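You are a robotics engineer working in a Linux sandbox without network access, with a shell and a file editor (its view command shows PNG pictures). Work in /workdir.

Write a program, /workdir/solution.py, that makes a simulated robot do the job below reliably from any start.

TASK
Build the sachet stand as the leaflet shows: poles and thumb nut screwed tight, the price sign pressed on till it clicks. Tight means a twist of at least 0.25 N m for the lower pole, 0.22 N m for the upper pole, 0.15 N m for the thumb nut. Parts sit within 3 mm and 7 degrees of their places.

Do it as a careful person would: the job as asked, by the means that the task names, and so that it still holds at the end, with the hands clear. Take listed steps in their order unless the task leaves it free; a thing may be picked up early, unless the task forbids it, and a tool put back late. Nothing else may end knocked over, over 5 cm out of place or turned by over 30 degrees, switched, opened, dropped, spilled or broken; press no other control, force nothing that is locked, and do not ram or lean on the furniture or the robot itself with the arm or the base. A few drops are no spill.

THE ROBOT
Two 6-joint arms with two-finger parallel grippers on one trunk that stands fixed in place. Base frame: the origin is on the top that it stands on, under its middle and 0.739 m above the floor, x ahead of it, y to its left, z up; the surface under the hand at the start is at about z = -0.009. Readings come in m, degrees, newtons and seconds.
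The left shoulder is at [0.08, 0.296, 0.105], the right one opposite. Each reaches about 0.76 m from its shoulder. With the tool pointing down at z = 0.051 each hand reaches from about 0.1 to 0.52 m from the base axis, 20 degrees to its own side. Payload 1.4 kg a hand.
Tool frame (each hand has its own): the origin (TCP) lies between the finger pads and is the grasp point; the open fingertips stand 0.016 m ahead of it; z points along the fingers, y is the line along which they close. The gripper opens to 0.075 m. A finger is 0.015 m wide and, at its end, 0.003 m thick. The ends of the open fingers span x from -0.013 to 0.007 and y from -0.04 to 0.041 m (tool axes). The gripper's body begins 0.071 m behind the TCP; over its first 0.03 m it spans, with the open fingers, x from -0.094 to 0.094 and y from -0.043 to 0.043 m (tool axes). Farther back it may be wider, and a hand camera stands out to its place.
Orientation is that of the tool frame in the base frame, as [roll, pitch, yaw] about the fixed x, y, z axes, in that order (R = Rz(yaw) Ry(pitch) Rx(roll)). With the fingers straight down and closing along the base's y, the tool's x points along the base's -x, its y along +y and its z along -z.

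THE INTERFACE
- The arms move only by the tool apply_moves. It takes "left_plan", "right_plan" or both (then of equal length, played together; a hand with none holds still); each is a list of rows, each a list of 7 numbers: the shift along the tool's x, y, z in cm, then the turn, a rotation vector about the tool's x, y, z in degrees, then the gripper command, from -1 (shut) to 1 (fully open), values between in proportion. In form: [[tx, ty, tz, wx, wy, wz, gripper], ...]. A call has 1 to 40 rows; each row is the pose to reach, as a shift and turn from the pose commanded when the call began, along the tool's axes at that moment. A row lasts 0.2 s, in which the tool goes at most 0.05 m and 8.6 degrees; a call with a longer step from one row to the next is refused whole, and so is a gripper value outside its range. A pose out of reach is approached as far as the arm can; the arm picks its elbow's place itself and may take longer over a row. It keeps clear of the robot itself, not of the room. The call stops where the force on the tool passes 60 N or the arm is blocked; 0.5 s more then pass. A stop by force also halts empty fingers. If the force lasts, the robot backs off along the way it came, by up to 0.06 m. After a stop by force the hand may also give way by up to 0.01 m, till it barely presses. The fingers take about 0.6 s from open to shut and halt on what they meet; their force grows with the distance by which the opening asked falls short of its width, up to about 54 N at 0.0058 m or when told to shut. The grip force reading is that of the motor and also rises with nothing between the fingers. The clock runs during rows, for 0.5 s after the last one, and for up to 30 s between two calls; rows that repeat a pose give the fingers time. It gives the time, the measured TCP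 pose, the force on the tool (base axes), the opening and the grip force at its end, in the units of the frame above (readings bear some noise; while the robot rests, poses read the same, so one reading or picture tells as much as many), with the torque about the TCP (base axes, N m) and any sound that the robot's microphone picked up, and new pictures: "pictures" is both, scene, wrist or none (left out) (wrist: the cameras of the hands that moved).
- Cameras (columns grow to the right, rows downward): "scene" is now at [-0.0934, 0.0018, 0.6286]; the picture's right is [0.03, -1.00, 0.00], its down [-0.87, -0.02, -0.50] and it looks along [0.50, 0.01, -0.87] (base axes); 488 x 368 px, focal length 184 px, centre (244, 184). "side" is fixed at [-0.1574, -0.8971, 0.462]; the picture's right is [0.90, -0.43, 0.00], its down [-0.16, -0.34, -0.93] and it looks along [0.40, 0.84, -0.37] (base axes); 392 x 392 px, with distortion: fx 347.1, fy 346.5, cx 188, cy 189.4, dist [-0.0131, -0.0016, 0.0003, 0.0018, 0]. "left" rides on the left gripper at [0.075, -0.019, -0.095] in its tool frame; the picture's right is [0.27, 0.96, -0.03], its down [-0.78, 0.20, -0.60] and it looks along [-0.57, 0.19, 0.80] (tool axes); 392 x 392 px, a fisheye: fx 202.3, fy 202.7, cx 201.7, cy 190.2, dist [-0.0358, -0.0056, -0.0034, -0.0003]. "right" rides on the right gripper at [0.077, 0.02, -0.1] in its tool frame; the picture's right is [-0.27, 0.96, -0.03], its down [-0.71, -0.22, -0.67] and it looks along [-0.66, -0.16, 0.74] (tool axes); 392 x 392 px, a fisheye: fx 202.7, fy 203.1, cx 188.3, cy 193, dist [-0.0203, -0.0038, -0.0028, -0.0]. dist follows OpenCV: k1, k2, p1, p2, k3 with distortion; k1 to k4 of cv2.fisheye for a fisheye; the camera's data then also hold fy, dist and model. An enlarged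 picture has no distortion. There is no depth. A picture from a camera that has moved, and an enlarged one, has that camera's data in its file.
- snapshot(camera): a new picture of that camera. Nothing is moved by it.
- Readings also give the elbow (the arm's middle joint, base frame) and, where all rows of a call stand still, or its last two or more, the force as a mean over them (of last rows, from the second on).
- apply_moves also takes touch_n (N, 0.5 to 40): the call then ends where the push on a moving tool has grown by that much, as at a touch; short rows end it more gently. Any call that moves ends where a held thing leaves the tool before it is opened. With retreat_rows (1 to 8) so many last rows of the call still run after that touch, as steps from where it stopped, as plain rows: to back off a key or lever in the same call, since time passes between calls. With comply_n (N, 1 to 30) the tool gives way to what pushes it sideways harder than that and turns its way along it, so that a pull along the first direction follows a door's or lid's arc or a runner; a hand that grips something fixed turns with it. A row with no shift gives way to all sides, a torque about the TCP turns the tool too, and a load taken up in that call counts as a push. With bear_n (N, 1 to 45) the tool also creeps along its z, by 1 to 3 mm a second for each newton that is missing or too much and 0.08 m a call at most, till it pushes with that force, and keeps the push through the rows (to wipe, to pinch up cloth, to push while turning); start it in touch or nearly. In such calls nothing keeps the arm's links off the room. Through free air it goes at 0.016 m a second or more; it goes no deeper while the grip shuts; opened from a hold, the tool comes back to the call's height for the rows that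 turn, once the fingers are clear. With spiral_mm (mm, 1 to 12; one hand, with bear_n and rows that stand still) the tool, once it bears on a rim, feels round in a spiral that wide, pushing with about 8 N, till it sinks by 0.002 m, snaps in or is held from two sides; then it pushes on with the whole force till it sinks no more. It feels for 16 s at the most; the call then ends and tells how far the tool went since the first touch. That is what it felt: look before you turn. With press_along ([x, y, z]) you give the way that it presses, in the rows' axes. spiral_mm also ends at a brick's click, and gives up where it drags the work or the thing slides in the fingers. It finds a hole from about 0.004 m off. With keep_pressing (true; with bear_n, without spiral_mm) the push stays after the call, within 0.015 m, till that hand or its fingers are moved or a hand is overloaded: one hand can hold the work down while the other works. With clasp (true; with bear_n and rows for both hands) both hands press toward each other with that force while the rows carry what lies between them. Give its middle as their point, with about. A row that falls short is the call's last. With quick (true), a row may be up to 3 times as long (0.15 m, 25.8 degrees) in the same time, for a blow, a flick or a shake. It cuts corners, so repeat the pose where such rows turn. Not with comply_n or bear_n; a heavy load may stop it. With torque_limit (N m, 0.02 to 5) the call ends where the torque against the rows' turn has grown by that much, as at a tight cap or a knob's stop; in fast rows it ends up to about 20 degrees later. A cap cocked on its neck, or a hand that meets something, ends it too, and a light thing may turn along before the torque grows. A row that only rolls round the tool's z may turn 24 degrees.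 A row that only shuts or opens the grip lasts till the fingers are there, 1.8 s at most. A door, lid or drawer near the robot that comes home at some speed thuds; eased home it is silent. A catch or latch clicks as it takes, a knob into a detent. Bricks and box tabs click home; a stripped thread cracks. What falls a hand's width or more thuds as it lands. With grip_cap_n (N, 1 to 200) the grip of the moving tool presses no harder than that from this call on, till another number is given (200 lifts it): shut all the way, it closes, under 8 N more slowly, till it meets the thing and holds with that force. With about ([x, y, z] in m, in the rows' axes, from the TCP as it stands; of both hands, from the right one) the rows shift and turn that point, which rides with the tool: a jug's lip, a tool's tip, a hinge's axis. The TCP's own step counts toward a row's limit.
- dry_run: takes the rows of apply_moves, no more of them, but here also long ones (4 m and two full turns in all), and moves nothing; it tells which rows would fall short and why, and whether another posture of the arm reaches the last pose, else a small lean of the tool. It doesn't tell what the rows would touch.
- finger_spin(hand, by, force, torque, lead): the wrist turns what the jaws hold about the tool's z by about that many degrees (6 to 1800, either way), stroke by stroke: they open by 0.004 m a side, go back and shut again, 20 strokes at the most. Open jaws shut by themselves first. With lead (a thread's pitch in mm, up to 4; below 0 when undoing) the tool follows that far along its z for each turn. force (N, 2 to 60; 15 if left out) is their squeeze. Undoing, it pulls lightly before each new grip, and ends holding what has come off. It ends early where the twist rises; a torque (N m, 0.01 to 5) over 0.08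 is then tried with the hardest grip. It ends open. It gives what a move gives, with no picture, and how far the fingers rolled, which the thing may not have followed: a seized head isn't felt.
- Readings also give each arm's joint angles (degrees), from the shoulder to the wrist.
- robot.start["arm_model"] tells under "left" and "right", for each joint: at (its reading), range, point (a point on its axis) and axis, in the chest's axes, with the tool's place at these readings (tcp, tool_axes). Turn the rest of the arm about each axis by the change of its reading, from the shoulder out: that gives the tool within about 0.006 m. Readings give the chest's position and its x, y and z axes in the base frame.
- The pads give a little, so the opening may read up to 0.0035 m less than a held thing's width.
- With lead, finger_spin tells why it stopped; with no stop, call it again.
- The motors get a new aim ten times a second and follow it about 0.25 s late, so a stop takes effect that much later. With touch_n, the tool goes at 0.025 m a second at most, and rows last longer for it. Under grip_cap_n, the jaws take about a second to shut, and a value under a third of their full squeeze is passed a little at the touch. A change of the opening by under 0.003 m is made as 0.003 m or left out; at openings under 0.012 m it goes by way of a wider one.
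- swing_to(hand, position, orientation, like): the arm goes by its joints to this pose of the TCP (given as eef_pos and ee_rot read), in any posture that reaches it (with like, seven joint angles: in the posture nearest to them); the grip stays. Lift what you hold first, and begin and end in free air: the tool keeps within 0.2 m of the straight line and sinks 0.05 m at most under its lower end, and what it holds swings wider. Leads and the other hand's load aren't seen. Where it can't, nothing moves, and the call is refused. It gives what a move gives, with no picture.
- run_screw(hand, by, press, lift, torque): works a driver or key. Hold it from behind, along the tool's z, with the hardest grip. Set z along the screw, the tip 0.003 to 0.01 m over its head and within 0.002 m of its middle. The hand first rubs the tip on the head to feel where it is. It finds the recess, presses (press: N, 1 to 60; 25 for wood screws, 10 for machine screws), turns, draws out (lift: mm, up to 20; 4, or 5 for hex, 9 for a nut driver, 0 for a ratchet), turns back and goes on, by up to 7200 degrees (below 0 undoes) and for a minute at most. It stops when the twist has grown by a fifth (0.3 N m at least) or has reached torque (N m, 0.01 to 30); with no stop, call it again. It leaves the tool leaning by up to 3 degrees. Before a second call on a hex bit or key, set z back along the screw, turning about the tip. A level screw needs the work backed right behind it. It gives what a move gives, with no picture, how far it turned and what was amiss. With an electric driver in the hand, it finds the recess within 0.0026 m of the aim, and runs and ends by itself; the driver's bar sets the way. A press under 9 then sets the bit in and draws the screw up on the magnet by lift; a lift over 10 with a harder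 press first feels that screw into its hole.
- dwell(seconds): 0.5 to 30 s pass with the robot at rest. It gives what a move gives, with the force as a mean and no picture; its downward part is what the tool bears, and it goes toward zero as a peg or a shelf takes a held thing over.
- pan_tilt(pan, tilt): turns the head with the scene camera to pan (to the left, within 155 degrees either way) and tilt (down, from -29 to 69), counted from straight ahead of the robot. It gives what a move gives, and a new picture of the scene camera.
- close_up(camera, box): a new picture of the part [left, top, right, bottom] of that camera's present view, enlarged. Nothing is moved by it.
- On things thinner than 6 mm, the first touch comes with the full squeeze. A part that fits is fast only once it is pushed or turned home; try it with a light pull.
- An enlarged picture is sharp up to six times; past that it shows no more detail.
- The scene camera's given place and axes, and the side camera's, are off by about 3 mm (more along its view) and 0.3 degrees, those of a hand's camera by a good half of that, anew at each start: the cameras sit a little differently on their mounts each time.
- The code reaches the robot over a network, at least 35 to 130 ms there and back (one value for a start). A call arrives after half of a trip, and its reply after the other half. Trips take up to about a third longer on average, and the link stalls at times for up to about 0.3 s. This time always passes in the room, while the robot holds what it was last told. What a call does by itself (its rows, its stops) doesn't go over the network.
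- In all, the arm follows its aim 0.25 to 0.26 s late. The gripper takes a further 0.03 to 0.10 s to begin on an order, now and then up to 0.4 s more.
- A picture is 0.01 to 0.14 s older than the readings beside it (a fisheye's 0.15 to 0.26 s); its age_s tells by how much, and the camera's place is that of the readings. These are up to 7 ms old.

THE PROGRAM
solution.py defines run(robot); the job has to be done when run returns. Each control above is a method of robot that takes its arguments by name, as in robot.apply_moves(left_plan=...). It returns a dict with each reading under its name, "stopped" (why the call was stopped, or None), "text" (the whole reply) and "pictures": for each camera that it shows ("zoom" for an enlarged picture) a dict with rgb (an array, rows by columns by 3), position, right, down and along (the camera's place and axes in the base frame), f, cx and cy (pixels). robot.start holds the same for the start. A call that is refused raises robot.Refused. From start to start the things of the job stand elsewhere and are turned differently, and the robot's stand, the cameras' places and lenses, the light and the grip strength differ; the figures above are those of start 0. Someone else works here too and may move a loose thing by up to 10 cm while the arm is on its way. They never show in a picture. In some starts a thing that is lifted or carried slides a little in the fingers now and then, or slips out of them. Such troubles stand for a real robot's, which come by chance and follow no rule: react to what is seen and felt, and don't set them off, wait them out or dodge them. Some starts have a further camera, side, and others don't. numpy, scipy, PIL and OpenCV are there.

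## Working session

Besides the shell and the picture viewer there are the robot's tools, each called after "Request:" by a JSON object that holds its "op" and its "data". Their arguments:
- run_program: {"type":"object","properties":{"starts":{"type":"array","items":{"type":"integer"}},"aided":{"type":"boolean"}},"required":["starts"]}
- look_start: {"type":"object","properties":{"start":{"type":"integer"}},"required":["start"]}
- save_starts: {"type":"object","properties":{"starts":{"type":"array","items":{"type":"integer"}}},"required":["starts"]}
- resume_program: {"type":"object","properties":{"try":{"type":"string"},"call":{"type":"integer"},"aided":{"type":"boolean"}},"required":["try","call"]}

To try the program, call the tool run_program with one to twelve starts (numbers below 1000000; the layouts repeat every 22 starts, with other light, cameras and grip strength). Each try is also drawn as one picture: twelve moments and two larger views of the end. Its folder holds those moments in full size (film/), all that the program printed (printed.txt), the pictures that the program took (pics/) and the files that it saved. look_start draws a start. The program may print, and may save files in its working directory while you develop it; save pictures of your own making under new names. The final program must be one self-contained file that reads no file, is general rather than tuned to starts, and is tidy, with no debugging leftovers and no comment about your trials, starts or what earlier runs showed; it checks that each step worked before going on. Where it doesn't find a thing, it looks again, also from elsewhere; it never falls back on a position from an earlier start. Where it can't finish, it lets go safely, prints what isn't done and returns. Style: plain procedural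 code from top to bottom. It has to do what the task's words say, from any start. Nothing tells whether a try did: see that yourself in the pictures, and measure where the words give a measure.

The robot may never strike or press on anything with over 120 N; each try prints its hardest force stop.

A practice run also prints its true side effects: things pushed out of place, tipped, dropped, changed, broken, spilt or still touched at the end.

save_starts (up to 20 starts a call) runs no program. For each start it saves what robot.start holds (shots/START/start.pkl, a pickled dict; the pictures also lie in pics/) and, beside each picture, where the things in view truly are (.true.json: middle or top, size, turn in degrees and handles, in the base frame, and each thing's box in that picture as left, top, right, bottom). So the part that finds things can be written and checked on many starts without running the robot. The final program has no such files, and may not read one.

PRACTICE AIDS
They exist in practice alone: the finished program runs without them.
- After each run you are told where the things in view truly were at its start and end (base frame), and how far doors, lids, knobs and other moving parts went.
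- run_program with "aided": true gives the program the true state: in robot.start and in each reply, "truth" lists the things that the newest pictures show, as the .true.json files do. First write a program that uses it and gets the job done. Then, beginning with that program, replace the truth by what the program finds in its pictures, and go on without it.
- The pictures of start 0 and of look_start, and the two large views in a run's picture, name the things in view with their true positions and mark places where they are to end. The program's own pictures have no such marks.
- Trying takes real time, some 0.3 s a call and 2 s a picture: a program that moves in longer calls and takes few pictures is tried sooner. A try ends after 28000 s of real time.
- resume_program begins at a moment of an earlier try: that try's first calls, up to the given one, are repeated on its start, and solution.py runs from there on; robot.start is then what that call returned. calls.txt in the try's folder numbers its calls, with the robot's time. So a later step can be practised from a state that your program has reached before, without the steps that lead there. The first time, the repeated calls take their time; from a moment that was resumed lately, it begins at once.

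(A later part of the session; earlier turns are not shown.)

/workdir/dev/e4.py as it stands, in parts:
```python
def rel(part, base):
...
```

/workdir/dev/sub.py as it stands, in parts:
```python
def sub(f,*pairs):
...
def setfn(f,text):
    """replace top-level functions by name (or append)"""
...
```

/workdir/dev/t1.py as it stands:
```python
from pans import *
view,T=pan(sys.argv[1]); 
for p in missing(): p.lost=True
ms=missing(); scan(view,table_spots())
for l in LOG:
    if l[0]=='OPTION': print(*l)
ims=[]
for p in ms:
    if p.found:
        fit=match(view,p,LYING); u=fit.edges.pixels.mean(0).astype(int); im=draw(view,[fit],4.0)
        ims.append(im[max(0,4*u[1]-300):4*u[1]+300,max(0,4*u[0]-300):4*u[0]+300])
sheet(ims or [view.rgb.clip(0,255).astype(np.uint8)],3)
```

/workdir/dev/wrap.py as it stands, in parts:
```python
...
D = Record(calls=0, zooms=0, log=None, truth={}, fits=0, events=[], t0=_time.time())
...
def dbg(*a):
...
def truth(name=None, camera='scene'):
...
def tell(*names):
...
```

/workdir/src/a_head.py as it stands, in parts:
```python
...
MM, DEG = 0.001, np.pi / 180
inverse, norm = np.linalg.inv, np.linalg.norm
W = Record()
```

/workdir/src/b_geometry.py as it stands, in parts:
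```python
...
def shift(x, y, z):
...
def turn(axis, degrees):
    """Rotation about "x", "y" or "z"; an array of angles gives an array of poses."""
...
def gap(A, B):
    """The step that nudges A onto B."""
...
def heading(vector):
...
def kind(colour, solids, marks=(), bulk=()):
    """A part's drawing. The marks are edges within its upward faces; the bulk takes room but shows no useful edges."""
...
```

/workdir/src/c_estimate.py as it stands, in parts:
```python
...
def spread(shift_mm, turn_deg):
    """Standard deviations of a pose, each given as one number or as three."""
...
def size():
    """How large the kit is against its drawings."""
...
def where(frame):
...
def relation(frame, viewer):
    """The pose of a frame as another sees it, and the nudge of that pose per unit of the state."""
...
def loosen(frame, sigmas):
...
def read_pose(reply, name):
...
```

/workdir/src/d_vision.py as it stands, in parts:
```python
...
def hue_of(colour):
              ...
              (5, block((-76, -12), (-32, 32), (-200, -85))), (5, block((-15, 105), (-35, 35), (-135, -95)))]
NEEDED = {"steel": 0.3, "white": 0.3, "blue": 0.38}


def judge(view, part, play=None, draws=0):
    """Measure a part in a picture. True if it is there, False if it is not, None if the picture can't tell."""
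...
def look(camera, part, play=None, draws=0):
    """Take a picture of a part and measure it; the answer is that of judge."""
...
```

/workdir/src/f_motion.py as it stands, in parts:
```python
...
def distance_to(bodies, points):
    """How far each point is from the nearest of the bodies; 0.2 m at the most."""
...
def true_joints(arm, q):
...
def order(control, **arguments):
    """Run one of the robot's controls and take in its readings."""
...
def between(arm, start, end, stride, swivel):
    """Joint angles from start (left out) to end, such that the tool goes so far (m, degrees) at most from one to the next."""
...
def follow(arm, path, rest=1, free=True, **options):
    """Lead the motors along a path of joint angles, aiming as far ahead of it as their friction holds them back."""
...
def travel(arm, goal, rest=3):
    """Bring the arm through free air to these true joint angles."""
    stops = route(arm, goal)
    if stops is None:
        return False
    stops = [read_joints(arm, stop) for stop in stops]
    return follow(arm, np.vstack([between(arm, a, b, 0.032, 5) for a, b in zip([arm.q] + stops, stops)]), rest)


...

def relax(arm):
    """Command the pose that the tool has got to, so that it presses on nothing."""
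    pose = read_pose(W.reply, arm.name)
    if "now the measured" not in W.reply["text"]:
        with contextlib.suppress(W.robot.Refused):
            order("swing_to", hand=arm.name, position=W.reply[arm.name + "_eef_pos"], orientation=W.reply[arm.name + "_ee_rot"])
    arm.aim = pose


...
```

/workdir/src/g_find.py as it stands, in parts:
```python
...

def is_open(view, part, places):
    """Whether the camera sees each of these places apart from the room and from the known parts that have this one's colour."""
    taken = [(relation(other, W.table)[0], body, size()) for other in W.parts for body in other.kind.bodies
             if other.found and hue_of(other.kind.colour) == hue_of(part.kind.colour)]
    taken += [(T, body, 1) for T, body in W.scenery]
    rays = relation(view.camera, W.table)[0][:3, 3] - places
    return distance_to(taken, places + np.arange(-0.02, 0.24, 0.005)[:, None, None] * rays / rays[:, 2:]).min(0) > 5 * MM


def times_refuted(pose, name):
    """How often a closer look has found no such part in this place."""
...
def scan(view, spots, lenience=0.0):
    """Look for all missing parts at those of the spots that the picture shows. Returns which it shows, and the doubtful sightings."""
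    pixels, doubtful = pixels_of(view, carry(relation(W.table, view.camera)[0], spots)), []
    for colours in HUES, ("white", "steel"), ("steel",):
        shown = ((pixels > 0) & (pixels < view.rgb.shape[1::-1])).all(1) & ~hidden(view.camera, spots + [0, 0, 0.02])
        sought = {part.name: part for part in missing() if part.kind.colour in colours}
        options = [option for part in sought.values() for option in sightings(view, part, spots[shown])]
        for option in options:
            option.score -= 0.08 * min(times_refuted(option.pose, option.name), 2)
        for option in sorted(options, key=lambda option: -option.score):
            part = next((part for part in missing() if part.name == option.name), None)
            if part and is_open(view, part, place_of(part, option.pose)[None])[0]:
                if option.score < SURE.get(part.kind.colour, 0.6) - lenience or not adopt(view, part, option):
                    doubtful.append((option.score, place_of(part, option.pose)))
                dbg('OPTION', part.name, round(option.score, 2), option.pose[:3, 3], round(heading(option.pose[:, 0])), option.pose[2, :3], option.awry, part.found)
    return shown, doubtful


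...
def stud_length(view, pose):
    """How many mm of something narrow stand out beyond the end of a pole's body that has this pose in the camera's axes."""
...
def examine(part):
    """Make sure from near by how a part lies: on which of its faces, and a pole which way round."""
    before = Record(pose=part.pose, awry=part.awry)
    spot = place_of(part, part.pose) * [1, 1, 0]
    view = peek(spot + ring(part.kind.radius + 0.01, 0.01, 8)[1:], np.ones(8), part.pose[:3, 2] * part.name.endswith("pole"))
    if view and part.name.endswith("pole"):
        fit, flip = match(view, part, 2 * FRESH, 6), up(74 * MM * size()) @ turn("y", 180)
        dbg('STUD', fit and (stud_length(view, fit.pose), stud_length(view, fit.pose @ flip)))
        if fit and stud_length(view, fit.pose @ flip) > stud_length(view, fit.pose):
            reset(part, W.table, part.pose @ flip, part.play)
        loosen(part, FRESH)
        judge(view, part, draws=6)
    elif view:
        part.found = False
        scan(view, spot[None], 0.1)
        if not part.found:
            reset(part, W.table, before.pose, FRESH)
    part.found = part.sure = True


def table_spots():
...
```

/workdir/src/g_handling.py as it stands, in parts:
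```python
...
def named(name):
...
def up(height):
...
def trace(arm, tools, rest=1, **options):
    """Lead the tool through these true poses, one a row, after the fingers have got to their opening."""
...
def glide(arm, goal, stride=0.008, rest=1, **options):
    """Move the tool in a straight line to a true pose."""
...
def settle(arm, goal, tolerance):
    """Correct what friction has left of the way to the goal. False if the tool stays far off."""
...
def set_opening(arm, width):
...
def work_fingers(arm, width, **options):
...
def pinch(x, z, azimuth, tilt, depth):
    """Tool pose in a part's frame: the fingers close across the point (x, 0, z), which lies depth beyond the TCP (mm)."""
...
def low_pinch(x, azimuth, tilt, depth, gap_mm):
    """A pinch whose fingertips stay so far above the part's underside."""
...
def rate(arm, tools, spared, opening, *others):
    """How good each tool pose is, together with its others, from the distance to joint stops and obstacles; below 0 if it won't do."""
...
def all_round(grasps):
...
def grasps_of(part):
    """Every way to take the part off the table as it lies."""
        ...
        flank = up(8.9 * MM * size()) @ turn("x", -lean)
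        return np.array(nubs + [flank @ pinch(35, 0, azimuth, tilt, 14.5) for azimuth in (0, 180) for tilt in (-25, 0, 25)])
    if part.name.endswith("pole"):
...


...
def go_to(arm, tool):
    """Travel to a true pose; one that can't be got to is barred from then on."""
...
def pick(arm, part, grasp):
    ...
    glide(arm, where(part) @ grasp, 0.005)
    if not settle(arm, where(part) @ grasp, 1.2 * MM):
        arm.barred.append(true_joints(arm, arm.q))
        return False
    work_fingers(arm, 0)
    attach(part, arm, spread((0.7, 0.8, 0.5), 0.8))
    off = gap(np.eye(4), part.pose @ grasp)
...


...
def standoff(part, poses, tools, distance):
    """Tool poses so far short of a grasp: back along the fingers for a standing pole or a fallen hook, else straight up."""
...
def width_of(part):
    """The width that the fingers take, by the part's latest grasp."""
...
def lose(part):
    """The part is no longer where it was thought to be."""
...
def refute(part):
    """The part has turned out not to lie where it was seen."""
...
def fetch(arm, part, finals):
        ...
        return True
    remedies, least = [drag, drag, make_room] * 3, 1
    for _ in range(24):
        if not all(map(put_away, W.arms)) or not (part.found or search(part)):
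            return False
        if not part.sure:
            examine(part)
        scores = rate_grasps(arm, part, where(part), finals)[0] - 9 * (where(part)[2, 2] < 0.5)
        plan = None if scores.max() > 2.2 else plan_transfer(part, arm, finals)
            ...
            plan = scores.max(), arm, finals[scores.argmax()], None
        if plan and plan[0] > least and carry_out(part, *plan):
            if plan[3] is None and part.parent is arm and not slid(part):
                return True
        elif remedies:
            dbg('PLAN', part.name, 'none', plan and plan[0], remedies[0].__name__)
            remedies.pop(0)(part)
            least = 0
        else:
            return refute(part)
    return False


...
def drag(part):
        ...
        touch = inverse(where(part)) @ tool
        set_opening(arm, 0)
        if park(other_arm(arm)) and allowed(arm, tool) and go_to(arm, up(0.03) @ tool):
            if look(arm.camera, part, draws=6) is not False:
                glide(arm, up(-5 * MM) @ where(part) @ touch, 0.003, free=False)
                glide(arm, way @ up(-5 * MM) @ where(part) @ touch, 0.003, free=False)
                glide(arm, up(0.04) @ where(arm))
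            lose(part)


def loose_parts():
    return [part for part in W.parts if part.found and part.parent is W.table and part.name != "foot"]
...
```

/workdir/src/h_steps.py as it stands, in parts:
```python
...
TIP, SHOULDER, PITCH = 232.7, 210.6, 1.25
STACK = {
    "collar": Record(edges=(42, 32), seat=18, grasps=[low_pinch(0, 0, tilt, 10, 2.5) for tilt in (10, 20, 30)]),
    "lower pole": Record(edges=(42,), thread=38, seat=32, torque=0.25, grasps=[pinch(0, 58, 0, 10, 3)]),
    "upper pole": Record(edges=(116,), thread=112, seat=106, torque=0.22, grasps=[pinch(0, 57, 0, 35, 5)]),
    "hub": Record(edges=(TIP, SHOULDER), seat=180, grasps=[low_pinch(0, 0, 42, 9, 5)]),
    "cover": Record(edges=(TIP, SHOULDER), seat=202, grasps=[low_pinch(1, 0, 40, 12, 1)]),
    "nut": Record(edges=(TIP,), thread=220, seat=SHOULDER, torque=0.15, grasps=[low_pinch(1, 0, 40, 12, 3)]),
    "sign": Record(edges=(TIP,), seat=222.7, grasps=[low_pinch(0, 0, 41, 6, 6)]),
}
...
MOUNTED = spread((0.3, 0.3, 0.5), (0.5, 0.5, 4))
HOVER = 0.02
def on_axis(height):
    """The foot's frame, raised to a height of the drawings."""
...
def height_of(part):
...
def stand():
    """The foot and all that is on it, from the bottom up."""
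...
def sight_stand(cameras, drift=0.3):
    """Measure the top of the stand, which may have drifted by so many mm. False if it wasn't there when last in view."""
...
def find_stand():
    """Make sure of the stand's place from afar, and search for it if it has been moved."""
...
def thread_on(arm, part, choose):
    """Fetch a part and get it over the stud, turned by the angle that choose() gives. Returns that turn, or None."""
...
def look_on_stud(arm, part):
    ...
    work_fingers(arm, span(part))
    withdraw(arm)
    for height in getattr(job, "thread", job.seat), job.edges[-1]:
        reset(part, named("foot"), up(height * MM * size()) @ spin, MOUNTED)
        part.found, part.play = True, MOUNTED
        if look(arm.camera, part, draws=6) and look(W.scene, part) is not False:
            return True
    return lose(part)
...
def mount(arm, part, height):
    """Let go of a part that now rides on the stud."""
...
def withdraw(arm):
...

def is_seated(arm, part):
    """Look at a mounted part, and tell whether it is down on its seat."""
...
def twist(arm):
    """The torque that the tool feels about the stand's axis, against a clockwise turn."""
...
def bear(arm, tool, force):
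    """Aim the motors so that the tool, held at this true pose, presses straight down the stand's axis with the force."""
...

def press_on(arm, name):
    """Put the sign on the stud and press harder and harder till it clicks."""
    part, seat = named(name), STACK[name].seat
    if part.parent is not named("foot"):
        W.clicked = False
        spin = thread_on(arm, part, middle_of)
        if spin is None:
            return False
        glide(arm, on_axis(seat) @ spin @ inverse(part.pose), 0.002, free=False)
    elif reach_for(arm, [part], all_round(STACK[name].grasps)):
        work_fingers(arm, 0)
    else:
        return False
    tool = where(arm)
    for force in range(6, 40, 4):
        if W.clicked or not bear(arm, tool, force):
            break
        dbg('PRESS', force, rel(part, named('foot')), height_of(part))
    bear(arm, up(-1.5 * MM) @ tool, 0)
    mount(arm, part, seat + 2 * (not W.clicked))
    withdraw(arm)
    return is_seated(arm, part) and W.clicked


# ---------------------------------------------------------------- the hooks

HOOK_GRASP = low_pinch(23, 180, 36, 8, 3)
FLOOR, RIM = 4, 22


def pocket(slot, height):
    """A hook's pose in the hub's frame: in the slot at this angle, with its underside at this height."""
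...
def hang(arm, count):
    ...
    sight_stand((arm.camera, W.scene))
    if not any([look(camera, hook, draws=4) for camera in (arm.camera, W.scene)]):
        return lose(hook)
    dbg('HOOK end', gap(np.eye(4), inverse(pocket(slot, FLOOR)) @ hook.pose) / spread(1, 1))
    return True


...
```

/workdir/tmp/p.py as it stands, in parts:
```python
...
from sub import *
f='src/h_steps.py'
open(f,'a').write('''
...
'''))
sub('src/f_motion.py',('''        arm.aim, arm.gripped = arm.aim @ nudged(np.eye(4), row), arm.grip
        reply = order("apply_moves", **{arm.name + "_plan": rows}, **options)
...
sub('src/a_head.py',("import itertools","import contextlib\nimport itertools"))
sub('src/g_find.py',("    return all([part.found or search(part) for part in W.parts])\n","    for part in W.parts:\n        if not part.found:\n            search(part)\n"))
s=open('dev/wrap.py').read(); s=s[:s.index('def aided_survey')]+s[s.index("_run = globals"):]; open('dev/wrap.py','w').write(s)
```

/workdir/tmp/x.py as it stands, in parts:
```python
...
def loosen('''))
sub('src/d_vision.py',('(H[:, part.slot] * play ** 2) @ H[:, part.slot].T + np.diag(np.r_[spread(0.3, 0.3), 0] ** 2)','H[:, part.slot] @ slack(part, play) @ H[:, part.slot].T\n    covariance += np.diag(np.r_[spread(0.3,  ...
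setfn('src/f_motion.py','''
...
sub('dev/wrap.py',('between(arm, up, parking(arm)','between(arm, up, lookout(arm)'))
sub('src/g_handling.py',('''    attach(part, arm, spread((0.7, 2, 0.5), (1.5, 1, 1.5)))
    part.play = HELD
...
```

View /workdir/tmp/a.png

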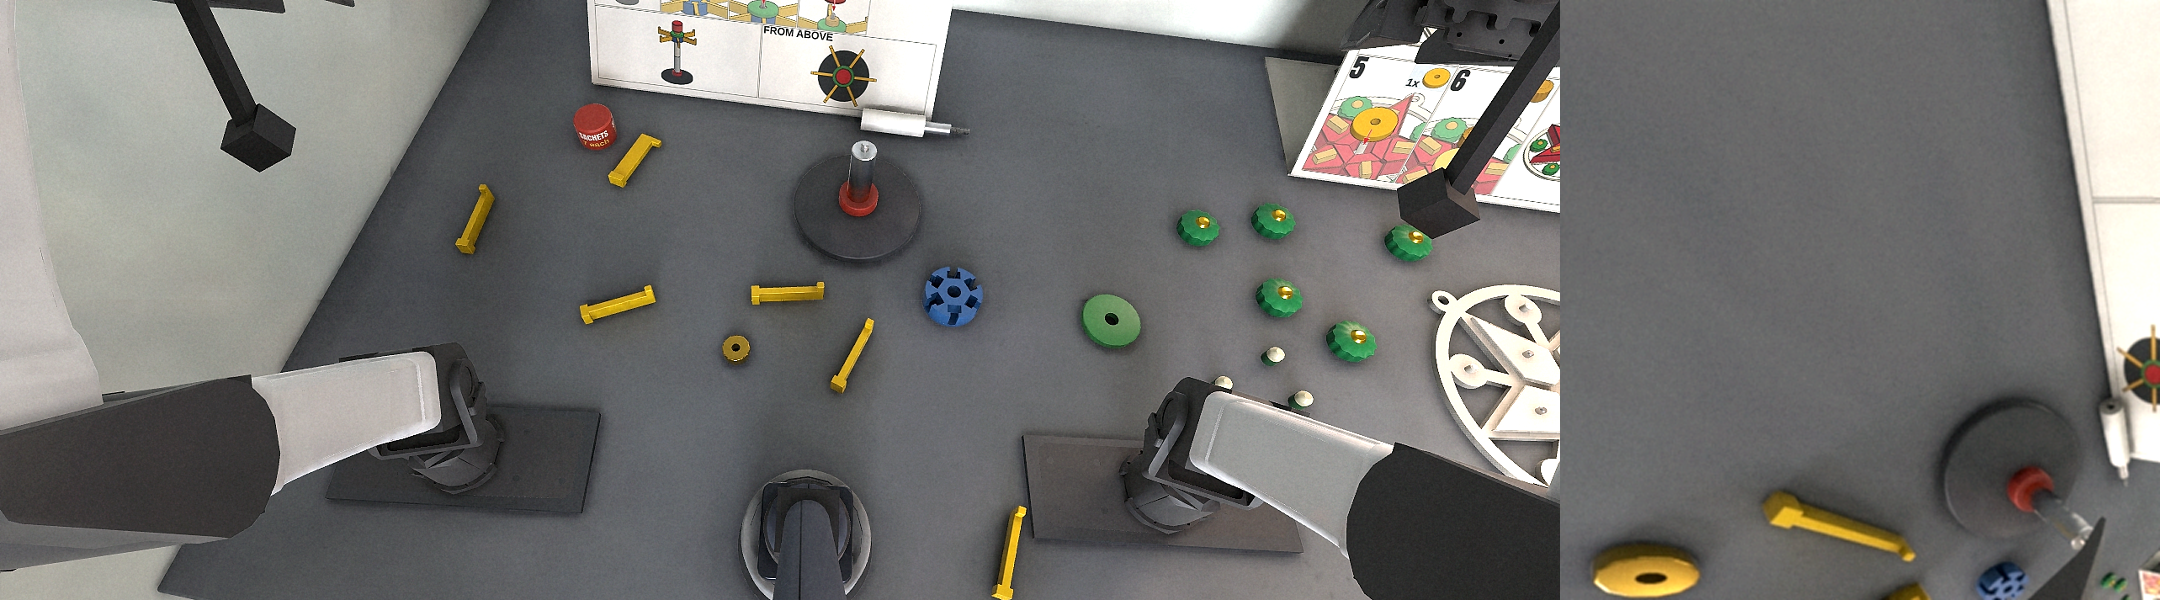

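```bash
cd /workdir && cat > tmp/ed.py <<'E'
import sys; sys.path.insert(0,'dev')
from sub import *
setfn('src/f_motion.py','''def relax(arm):
    """Command the pose that the tool has got to, so that it presses on nothing and the command is known."""
    pose = read_pose(W.reply, arm.name)
    with contextlib.suppress(W.robot.Refused):
        order("swing_to", hand=arm.name, position=W.reply[arm.name + "_eef_pos"], orientation=W.reply[arm.name + "_ee_rot"])
    arm.aim = pose
''')
sub('src/f_motion.py',('''    return follow(arm, np.vstack([between(arm, a, b, 0.032, 5) for a, b in zip([arm.q] + stops, stops)]), rest)
''','''    whole = follow(arm, np.vstack([between(arm, a, b, 0.032, 5) for a, b in zip([arm.q] + stops, stops)]), rest)
    dbg('MISS', np.abs(arm.q - stops[-1]).max().round(1), rest)
    if whole and np.abs(arm.q - stops[-1]).max() > 1.5:
        relax(arm)
    return whole
'''))
setfn('src/g_find.py','''def is_open(view, part, places):
    """Whether the camera sees each of these places in front of the room and apart from the known parts that have this one's colour."""
    taken = [(relation(other, W.table)[0], body, size()) for other in W.parts for body in other.kind.bodies
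             if other.found and hue_of(other.kind.colour) == hue_of(part.kind.colour)]
    rays = relation(view.camera, W.table)[0][:3, 3] - places
    points = places + np.arange(-0.02, 0.24, 0.005)[:, None, None] * rays / rays[:, 2:]
    return np.r_[distance_to(taken, points), distance_to([(T, body, 1) for T, body in W.scenery], points[4:]) + 3 * MM].min(0) > 5 * MM
''')
sub('src/g_find.py',('min(times_refuted(option.pose, option.name), 2)','times_refuted(option.pose, option.name)'),
('''        if fit and stud_length(view, fit.pose @ flip) >''','''        if fit and part.name == "lower pole" and stud_length(view, fit.pose @ flip) >'''),
('''        judge(view, part, draws=6)
    elif view:''','''        if judge(view, part, draws=6) is False and not times_refuted(part.pose, part.name):
            return refute(part)
    elif view:'''),
('''    part.found = part.sure = True
''','''    part.found = part.sure = True
    return True
'''),
('on which of its faces, and a pole which way round."""','on which of its faces, and a pole which way round. False if it isn\'t there."""'))
sub('src/d_vision.py',('"blue": 0.38}\n\n\ndef judge','"blue": 0.38, "red": 0.36}\n\n\ndef judge'))
sub('src/g_handling.py',
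('''        return np.array(nubs + [flank @ pinch(35, 0, azimuth, tilt, 14.5) for azimuth in (0, 180) for tilt in (-25, 0, 25)])''',
'''        return np.array(nubs + [flank @ low_pinch(x, azimuth, tilt, 14.5, -2.5)
                                for x in (30, 48) for azimuth in (0, 180) for tilt in (-40, -20, 0, 20, 40, 55)])'''),
('''    if not settle(arm, where(part) @ grasp, 1.2 * MM):
        arm.barred.append(true_joints(arm, arm.q))
        return False
''','''    if not settle(arm, where(part) @ grasp, 1.2 * MM):
        arm.barred.append(true_joints(arm, arm.q))
        glide(arm, standoff(part, where(part), where(arm), 0.05), rest=2)
        return False
'''),
('''    remedies, least = [drag, drag, make_room] * 3, 1
    for _ in range(24):''','''    balked = 0
    for _ in range(40):'''),
('''        if not part.sure:
            examine(part)
''','''        if not part.sure and not examine(part):
            continue
'''),
('''plan[0] > least and''','''plan[0] > (balked < 3) and'''),
('''        elif remedies:
            dbg('PLAN', part.name, 'none', plan and plan[0], remedies[0].__name__)
            remedies.pop(0)(part)
            least = 0
        else:
            return refute(part)
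''','''        else:
            dbg('PLAN', part.name, 'none', plan and plan[0], balked)
            balked += 1
            if balked > 20:
                return refute(part)
            if balked % 3 == 0:
                (drag if balked % 9 else make_room)(part)
'''),
('''                glide(arm, up(-5 * MM) @ where(part) @ touch, 0.003, free=False)
                glide(arm, way @ up(-5 * MM) @ where(part) @ touch, 0.003, free=False)
''','''                settle(arm, up(4 * MM) @ where(part) @ touch, 1 * MM)
                glide(arm, up(-8 * MM) @ where(part) @ touch, 0.003, free=False)
                glide(arm, way @ up(-8 * MM) @ where(part) @ touch, 0.003, free=False)
'''))
sub('src/h_steps.py',
('"nut": Record(edges=(TIP,),','"nut": Record(edges=(TIP, 227),'),
('"sign": Record(edges=(TIP,),','"sign": Record(edges=(TIP, 230),'),
('''        set_opening(arm, 0)
        whole = trace(arm, on_axis(0) @ turn("z", angles) @ tool, free=False, grip_cap_n=17 if part.name == "nut" else 22, torque_limit=0.2)
        dbg('TWIST', count, whole, round(twist(arm), 2), 'h', round(height_of(part) - job.seat, 1), len(angles))
        if arm.opening < width_of(part) / 2:
            return lose(part)
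        resists = not whole or twist(arm) > 0.18
''','''        set_opening(arm, 0)
        for piece in np.array_split(angles, 1 + len(angles) // 11 * (height_of(part) < job.seat + 1.5)):
            whole = trace(arm, on_axis(0) @ turn("z", piece) @ tool, free=False, grip_cap_n=17 if part.name == "nut" else 22)
            dbg('TWIST', count, whole, round(twist(arm), 2), 'h', round(height_of(part) - job.seat, 1), len(piece))
            resists = not whole or twist(arm) > 0.18
            if resists:
                break
        if arm.opening < width_of(part) / 2:
            return lose(part)
'''),
('''    withdraw(arm)
    return is_seated(arm, part) and W.clicked
''','''    withdraw(arm)
    seated = is_seated(arm, part)
    if not W.clicked and not any([look(camera, part, 3 * MOUNTED, 6) for camera in (arm.camera, W.scene)]):
        return lose(part)
    return seated and W.clicked
'''))
E
python tmp/ed.py && python dev/t1.py runs/022_start53/scan_0638.pkl | head -5; for s in 44 45 49 51 52 54; do ./dv 022_start$s 0 3000 'EDGE (sign|nut)|THREAD|PRESS' | awk '{printf "%s %s %.1f | ", $2, $3, $NF} END {print ""}' | sed -E 's/THREAD [-.0-9]+/THR/g'; done
```

```text
OPTION upper pole 0.8 [ 0.453 -0.048  0.012] -97 [-1.  0.  0.] False True
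THR 0.0 | THR -0.0 | EDGE nut 226.8 | THR -0.5 | EDGE sign 226.3 | PRESS 6 224.4 | PRESS 10 223.9 | PRESS 14 222.6 | PRESS 18 219.3 | 
THR -1.3 | THR -0.4 | EDGE nut 226.7 | THR -2.9 | EDGE sign 231.0 | EDGE sign 228.6 | PRESS 6 222.5 | PRESS 10 221.0 | PRESS 14 219.2 | PRESS 18 217.0 | 
THR -1.5 | THR -1.4 | EDGE nut 227.5 | THR -0.6 | EDGE sign 230.4 | EDGE sign 227.0 | PRESS 6 221.9 | PRESS 10 220.3 | 
THR -1.5 | THR -1.7 | EDGE nut 227.6 | THR -2.8 | EDGE sign 232.8 | EDGE sign 232.4 | EDGE sign 232.6 | EDGE sign 226.1 | PRESS 6 223.6 | PRESS 10 222.7 | PRESS 14 220.6 | 
THR -1.3 | THR -1.8 | EDGE nut 232.4 | EDGE nut 226.1 | THR -1.0 | EDGE sign 227.1 | PRESS 6 223.1 | PRESS 10 222.3 | PRESS 14 220.8 | PRESS 18 219.6 | PRESS 22 214.7 | PRESS 26 212.6 | 
THR -1.2 | THR -0.3 | EDGE nut 231.9 | EDGE nut 227.0 | THR -1.4 | EDGE sign 228.9 | PRESS 6 223.1 | PRESS 10 221.3 | 
```

```bash
cd /workdir && shopt -s nullglob; n=$(./dv 022_start52 0 3000 'PRESS 6' | head -1 | tr -d '[]' | cut -d' ' -f1); ./dv 022_start52 $((n-3)) $((n+16)) . 170 | grep -v MARK; for d in runs/01[3-9]_* runs/02*; do [ -f $d/dbg.txt ] && grep -h "heard: snap" $d/dbg.txt | head -1 | sed -E 's/.*F \[[^,]*,[^,]*, ([^]]*)\].*/\1/' ; done | tr '\n' ' '
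```

```text
[1175] fit left sign sup .49 sh .69 sur 0 mm [.2 0. -.1] deg [.1 -1.7 .4]
[1176] mv l 7} t 2012.9 [.3797,.0703,.2629] F [2.0,-1.4,1.6] M [.04,.06,.0] w .0451 51.6
[1176] EDGE sign 232.7 0 [.1 0. 237.5 .1 -.1 -111.6] 227.0734306548839
[1177] mv l 4} t 2014.4 [.3797,.0707,.2603] F [1.2,-1.2,1.6] M [.04,.01,.02] w .0451 51.5
[1178] mv l 4} t 2015.8 [.3792,.0712,.2586] F [.3,.3,5.1] M [.0,-.12,-.03] w .0451 51.6
[1178] PRESS 6 [-.5 .8 233.4 .2 -.1 -111.6] 223.14266183085167
[1179] mv l 4} t 2017.3 [.3785,.0712,.2577] F [-.8,-.1,7.3] M [-.02,-.09,-.04] w .0451 51.6
[1179] PRESS 10 [-1. 1.1 232.5 .3 -.3 -111.6] 222.3048756323233
[1180] mv l 4} t 2018.7 [.3772,.0717,.256] F [.2,1.3,11.7] M [-.05,-.15,-.02] w .0451 51.4
[1180] PRESS 14 [-2.4 1.7 231. .7 -.6 -111.7] 220.8131738876868
[1181] mv l 4} t 2020.1 [.3767,.0721,.2547] F [-.3,-1.3,16.3] M [.01,-.12,.0] w .0451 52.0
[1181] PRESS 18 [-3. 2.2 229.7 .9 -.7 -111.7] 219.62399347913617
[1182] mv l 4} t 2021.6 [.3768,.0715,.249] F [-1.0,-.7,18.5] M [-.09,-.21,.01] w .0451 51.3
[1182] PRESS 22 [-3.3 2.1 224.5 1.7 -1.3 -111.8] 214.67944548929884
[1183] mv l 4} t 2023.0 [.3766,.0714,.2468] F [-.9,-.2,22.3] M [-.01,-.32,-.02] w .0451 51.7 heard: snap
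[1183] PRESS 26 [-3.6 2.1 222.4 2. -1.5 -111.8] 212.5812020525962
[1184] mv l 8} t 2025.3 [.3797,.0716,.2589] F [.2,-1.2,3.3] M [.33,-.04,.04] w .0449 51.1
[1185] mv l 2} t 2026.3 [.3798,.0718,.2588] F [-.8,-1.1,3.2] M [.27,-.09,.08] w .0449 51.5
[1186] mv l 2} t 2027.6 [.3799,.0718,.2588] F [.0,-.8,1.4] M [.02,.03,.0] w .05 .1
[1187] mv l 2} t 2028.8 [.3798,.0718,.2588] F [1.1,-.6,.2] M [.01,.06,.01] w .064 .0
[1188] mv l 8} t 2031.1 [.3551,.0858,.2903] F [-.7,.1,-1.9] M [-.04,-.04,.0] w .064 .1
[1189] fit left sign sup .58 sh 1.00 sur 1 mm [-.3 .7 -.6] deg [-.5 .4 -.1]
[1190] fit scene sign sup .72 sh .61 sur 1 mm [.2 -.2 .1] deg [.1 .4 .8]
[1190] HEIGHT sign True .39254247513613905
[1190] STEP sign True
[1191] mv l 7} t 2033.5 [.2678,.2533,.3132] F [.0,-.6,1.4] M [.0,-.09,.04] w .064 .0
13.5 7.2 16.9 2.6 7.1 16.6 15.8 10.2 12.4 22.3 9.2 
```

```bash
cd /workdir && cat > tmp/ed.py <<'E'
import sys; sys.path.insert(0,'dev')
from sub import *
setfn('src/h_steps.py','''def press_on(arm, name):
    """Put the sign on the stud, and press on its top with the shut fingertips, harder and harder till it clicks."""
    part, seat = named(name), STACK[name].seat
    if part.parent is not named("foot"):
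        W.clicked = False
        spin = thread_on(arm, part, middle_of)
        if spin is None:
            return False
        glide(arm, on_axis(seat - 1) @ spin @ inverse(part.pose), 0.002, free=False)
        mount(arm, part, seat + 2)
        withdraw(arm)
    if not find_stand() or not still_there(arm, part):
        return False
    touches = all_round([up(part.kind.height * size()) @ turn("y", 180 - tilt) @ shift(-7 * MM, 0, -16 * MM) for tilt in (45, 50)])
    touch = touches[rate(arm, where(part) @ touches, stand(), 0, up(HOVER) @ where(part) @ touches).argmax()]
    if not W.clicked and go_to(arm, up(HOVER) @ where(part) @ touch):
        sight_stand([arm.camera])
        work_fingers(arm, 0)
        glide(arm, up(-2 * MM) @ where(part) @ touch, 0.003, free=False)
        tool = where(arm)
        for force in range(6, 44, 4):
            if W.clicked or not bear(arm, tool, force) or (tool - where(arm))[2, 3] > 0.012:
                break
            dbg('PRESS', force, rel(arm, part))
        bear(arm, tool, 0)
        glide(arm, up(HOVER) @ tool, rest=2)
        loosen(part, spread((0, 0, 2), 0))
    return is_seated(arm, part) and W.clicked
''')
sub('src/h_steps.py',('''def is_seated(arm, part):''','''def still_there(arm, part):
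    """Whether a part that has just been let go is seen on the stand."""
    return any([look(camera, part, draws=4) for camera in (arm.camera, W.scene)]) or lose(part)


def is_seated(arm, part):'''),
('''    if not any([look(camera, hook, draws=4) for camera in (arm.camera, W.scene)]):
        return lose(hook)
    dbg('HOOK end', gap(np.eye(4), inverse(pocket(slot, FLOOR)) @ hook.pose) / spread(1, 1))
    return True
''','''    return still_there(arm, hook)
'''))
E
python tmp/ed.py; cat > dev/e5.py <<'E'
_tighten, _twist = tighten, twist
def tighten(*a):
    D.watch = True; twist(a[0])
    try: return _tighten(*a)
    finally: twist(a[0]); D.watch = False
def twist(arm):
    v = _twist(arm)
    if getattr(D, 'watch', False):
        dbg('YAW', round(v, 2), 'tool', round(heading(where(arm)[:, 0]), 1), [(t['name'][:5], t['yaw']) for t in truth(('foot', 'lower pole', 'upper pole', 'nut'))])
    return v
E
cat build.sh; cat sim2; sed -n 1,200p src/b_geometry.py | grep -n -A16 "^KINDS"
```

```text
#!/bin/bash
# usage: build.sh [experiment file]
cd /workdir
if [ -z "$1" ]; then cat src/?_*.py > solution.py; else cat src/?_*.py dev/wrap.py "$@" > solution.py; fi
python -m py_compile solution.py && wc -l solution.py
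#!/bin/bash
cd /workdir; m=$(( ($1+$2)/2 )); (timeout 560 python dev/sim.py $1 $m $3 > tmp/o1 2>&1 & timeout 560 python dev/sim.py $m $2 $3 > tmp/o2 2>&1; wait; for f in tmp/o1 tmp/o2; do grep -E '^[0-9]' $f; grep -vE '^[0-9]|\^' $f | tail -3; done | sed 's/np.float32//g' | cut -c1-300)
146:KINDS = {
147-    "foot": kind("white", [lathe((3.85, 32), (3.85, 40), (2.95, 42)), disc(5, 31.4, 32)], bulk=[disc(70, 0, 18), disc(5, 18, 32)]),
148-    "collar": kind("red", [disc(21, 0, 14, 0.85)], [ring(5.45, 14)]),
149-    "lower pole": kind("steel", [lathe((12.5, 0), (12.5, 72.9), (11.4, 74)), lathe((3.85, 74), (3.85, 82), (2.95, 84))], [ring(11.4, 74)]),
150-    "upper pole": kind("steel", [lathe((12.5, 0), (12.5, 73.1), (11.6, 74)), lathe((6.25, 74), (6.25, 104.1), (5.8, 104.6)),
151-                                 lathe((3.3, 104.6), (3.3, 125), (2.95, 126.7))], [ring(11.6, 74)]),
152-    "hub": kind("blue", [disc(29, 0, 22)], [ring(6.8, 22), *carry(turn("z", np.arange(6) * 60), HUB_TOP)]),
153-    "hook": kind("yellow", [block((-4, 4), (-6.6, 6.6), (0, 17.8), 0.4), block((0, 70), (-3.75, 3.75), (0, 17.8), 0.4),
154-                            block((63.5, 70), (-3.75, 3.75), (10, 26.5), 0.4)]),
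155-    "cover": kind("green", [disc(29, 0, 8, 0.85)], [ring(6.8, 8)]),
156-    "nut": kind("brass", [disc(14, 0, 12, 0.5, 12)], [ring(4.4, 12)]),
157-    "sign": kind("red", [lathe((21.5, 0), (22.2, 0.7), (22.2, 31.1), (20.3, 33))]),
158-}
```

```bash
cd /workdir && cat > tmp/ed.py <<'E'
import sys; sys.path.insert(0,'dev')
from sub import *
setfn('src/h_steps.py','''def still_there(arm, part):
    """Whether a part that has been let go on the stand has stayed there, as far as the cameras can tell."""
    answers = [look(camera, part, draws=4) for camera in (arm.camera, W.scene)]
    return True in answers or False not in answers or lose(part)
''')
E
python tmp/ed.py; cat dev/sim.py
```

```text
# kinematic dry runs of the planner on random layouts
import sys,time,os; sys.path.insert(0,'dev')
os.environ['OPENBLAS_NUM_THREADS']='1'
from lib import *
from mosaic0 import mosaic
G=load(); np.set_printoptions(precision=3,suppress=True,linewidth=170); globals().update(G)
LOG=[]; S=Record()
def send(arm,aims,**o):
    aims=np.array(list(aims)); q=joints_for(arm.nominal,aims); S.calls+=1
    held=[p for p in W.parts if p.parent is arm]
    arm.opening=max((arm.grip+1)*.0375,width_of(held[0])-1.5*MM if held else .023)
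    tq=np.array([true_joints(arm,x) for x in q[::2]]); tips=link_poses(arm.base.pose,tq)[5][:,:3,3]
    near=[p for p in W.parts if norm(tips-place_of(p,where(p)),axis=1).min()<p.kind.radius+.012]
    c=clearance(arm,tq,obstacles(arm,near),load=False)[0].min()
    if c<-0.002: B=obstacles(arm,near); b=B[np.argmin([clearance(arm,tq,[b],load=False)[0].min() for b in B])]; S.hits.append((S.step,(b[1].half*1e3).round().tolist(),sys._getframe(3).f_code.co_name,sys._getframe(4).f_code.co_name,round(c*1e3)))
    arm.q,arm.aim,arm.gripped=q[-1],aims[-1],arm.grip
    W.reply.update({arm.name+'_eef_pos':arm.aim[:3,3],arm.name+'_ee_rot':Rotation.from_matrix(arm.aim[:3,:3]).as_euler('xyz',degrees=True),arm.name+'_contact_force':[9,0,0],'text':'click'}); W.clicked=True; return True
def search(p,r=0):
    if LOG[-1][0]=='PLAN drag' or S.way is not None: p.pose=shift(*S.way,0)@p.pose; S.way=None
    p.found=True; return True
S.way=None
def dbg_(*a):
    LOG.append(a)
    if a[0]=='PLAN drag': S.way=a[4]; S.drags+=1
def close_up(cam,pts,m):
    S.peeks.append((len(pts),round(norm(pts.mean(0)),2),round((where(cam)-where(named('lower pole'))@up(.042))[:3,3]@where(named('lower pole'))[:3,2],2)))
def twist(arm): return .6
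G['run_down']=lambda arm,p:(setattr(p,'pose',up(STACK[p.name].seat*MM*size())),True)[1]
G.update(send=send,search=search,twist=twist,close_up=close_up,dbg=dbg_,rel=lambda*a:0,tell=lambda*a:0,look=lambda*a,**k:True,friction=lambda*a:np.zeros((2,6)),bear=lambda*a:True)
def allowed(arm,tool):
    q=joints_for(arm.base.pose,tool)
    if clearance(arm,q,[])[2][0]>0: return True
    arm.barred.append(q); return False
G['allowed']=allowed; G['holds']=lambda a,p:p.parent is a
def room(k):
    fn='tmp/room%d.pkl'%k; s,park_,c,tiles,log=pickle.load(open(f'runs/007_start{k}/log.pkl','rb')); begin(Record(start=dict(s)))
    if not os.path.exists(fn):
        W.head.pose=lens_pose(tiles[0]); map_room(developed(W.scene,mosaic(c,tiles))); pickle.dump((W.scenery,park_.get('truth') or s['truth']),open(fn,'wb'))
    W.scenery,T=pickle.load(open(fn,'rb')); return T
def layout(seed,tips=0):
    T=room(seed%12); R=np.random.default_rng(seed); W.x[0]=R.uniform(-.05,.07)
    W.clutter=[(shift(*t['centre'][:2],0),disc(t['size'][0]*500+3,0,20,sides=8)) for t in T if t['name'] not in NAMES and 'leaf' not in t['name']]
    for a in W.arms: W.x[a.offset]=R.normal(0,[.5,.5,.5,3,3,3]); a.q=parking(a); a.aim=link_poses(a.nominal,a.q)[5]
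    T=[t for t in T if t['name'] in NAMES]
    for p in sorted(W.parts,key=lambda p:p.name not in('foot','upper pole')):
        t=next((t for t in T if NAMES[t['name']]==p.name),None); t and T.remove(t)
        lean=90*(p.name=='lower pole')
        if tips and p.name!='foot' and R.uniform()<tips: lean=R.choice({'hook':[90,-90],'hub':[90,180],'sign':[90,180],'cover':[0]}.get(p.name,[90]))
        if t and (seed<12 or p.name=='foot' or p.name=='upper pole' and not lean): p.pose=shift(*t['centre'][:2],0)@turn('z',t['yaw'])@tipped(p,lean)
        else:
            while 1:
                xy=R.uniform([0,-.45],[.55,.6]); p.pose=shift(*xy,0)@turn('z',R.uniform(0,360))@tipped(p,lean); P=carry(scaled(where(p)),p.kind.corners); P=np.vstack([P,(P+P.mean(0))/2,P.mean(0)]); P[:,2]=0.002
                if norm(xy-named('foot').pose[:2,3])<.4 and min(norm(xy-a.nominal[:2,3]) for a in W.arms)<.56 and distance_to(things(())+MAST,P).min()>.008 and distance_to(things(())[len(W.scenery):],P).min()>.02: break
        p.found=True; p.sure=not lean
def play(seed,tips=0):
    layout(seed,tips); S.calls,S.hits,S.drags,S.peeks=0,[],0,[]; LOG.clear(); t0=time.time(); bad=''
    arm=min(W.arms,key=lambda a:norm((where(named('foot'))-a.base.pose)[:2,3]))
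    for step,what in STEPS:
        S.step=what
        for k in range(3):
            for a in W.arms: a.barred=[]
            if ok:=step(arm,what): break
        if k: bad+=' retry:%s'%what
        if not ok:
            bad+=' FAIL %s %s'%(what,[(place_of(p,where(p))[:2].round(3).tolist(),round(heading(where(p)[:,0 if p.name=='hook' else 2])),round(tilt_of(p,where(p)))) for p in W.parts if p.parent is W.table and (p.name==what or p.name=='hook' and type(what)==int)]); break
    print(seed,'picks',sum(l[0]=='PLAN' for l in LOG),'drags',S.drags,*np.array(S.peeks[:1]),'cpu %.0f'%(time.time()-t0),bad,sorted(S.hits,key=lambda h:h[-1])[:2] or '',flush=True)
if __name__=='__main__':
    for s in range(*map(int,sys.argv[1:3])): play(s,float(sys.argv[3]))
```

```bash
cd /workdir && sed -i "s/; W.clicked=True; return True/; return True/; s/bear=lambda\*a:True/bear=lambda*a:(setattr(W,'clicked',True),True)[1]/" dev/sim.py && ./sim2 0 12 0
```

```text
0 picks 18 drags 0 [ 8.   0.3 -0. ] cpu 5  
1 picks 17 drags 0 [ 8.    0.36 -0.01] cpu 6  
2 picks 18 drags 0 [8.   0.29 0.02] cpu 5  
3 picks 21 drags 1 [8.   0.32 0.01] cpu 6  
4 picks 19 drags 0 [ 8.    0.33 -0.02] cpu 5  
5 picks 18 drags 0 [ 8.    0.34 -0.01] cpu 5  
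6 picks 20 drags 0 [ 8.    0.37 -0.  ] cpu 8  
7 picks 21 drags 1 [8.   0.34 0.  ] cpu 6  
8 picks 23 drags 1 [ 8.    0.29 -0.  ] cpu 6  [('upper pole', [4.0, 4.0, 5.0], 'go_to', 'pick', -3)]
9 picks 19 drags 0 [8.   0.33 0.02] cpu 7  
10 picks 22 drags 0 [ 8.    0.29 -0.01] cpu 7  
11 picks 18 drags 0 [8.   0.39 0.02] cpu 7  
```

```bash
cd /workdir && ./build.sh dev/e4.py dev/e5.py && rm -rf runs/01[0-6]_*/pics runs/01[0-9]_*/film; df -h /workdir | tail -1
```

```text
2258 solution.py
/dev/vda        252G  8.9G   73G  11% /
```

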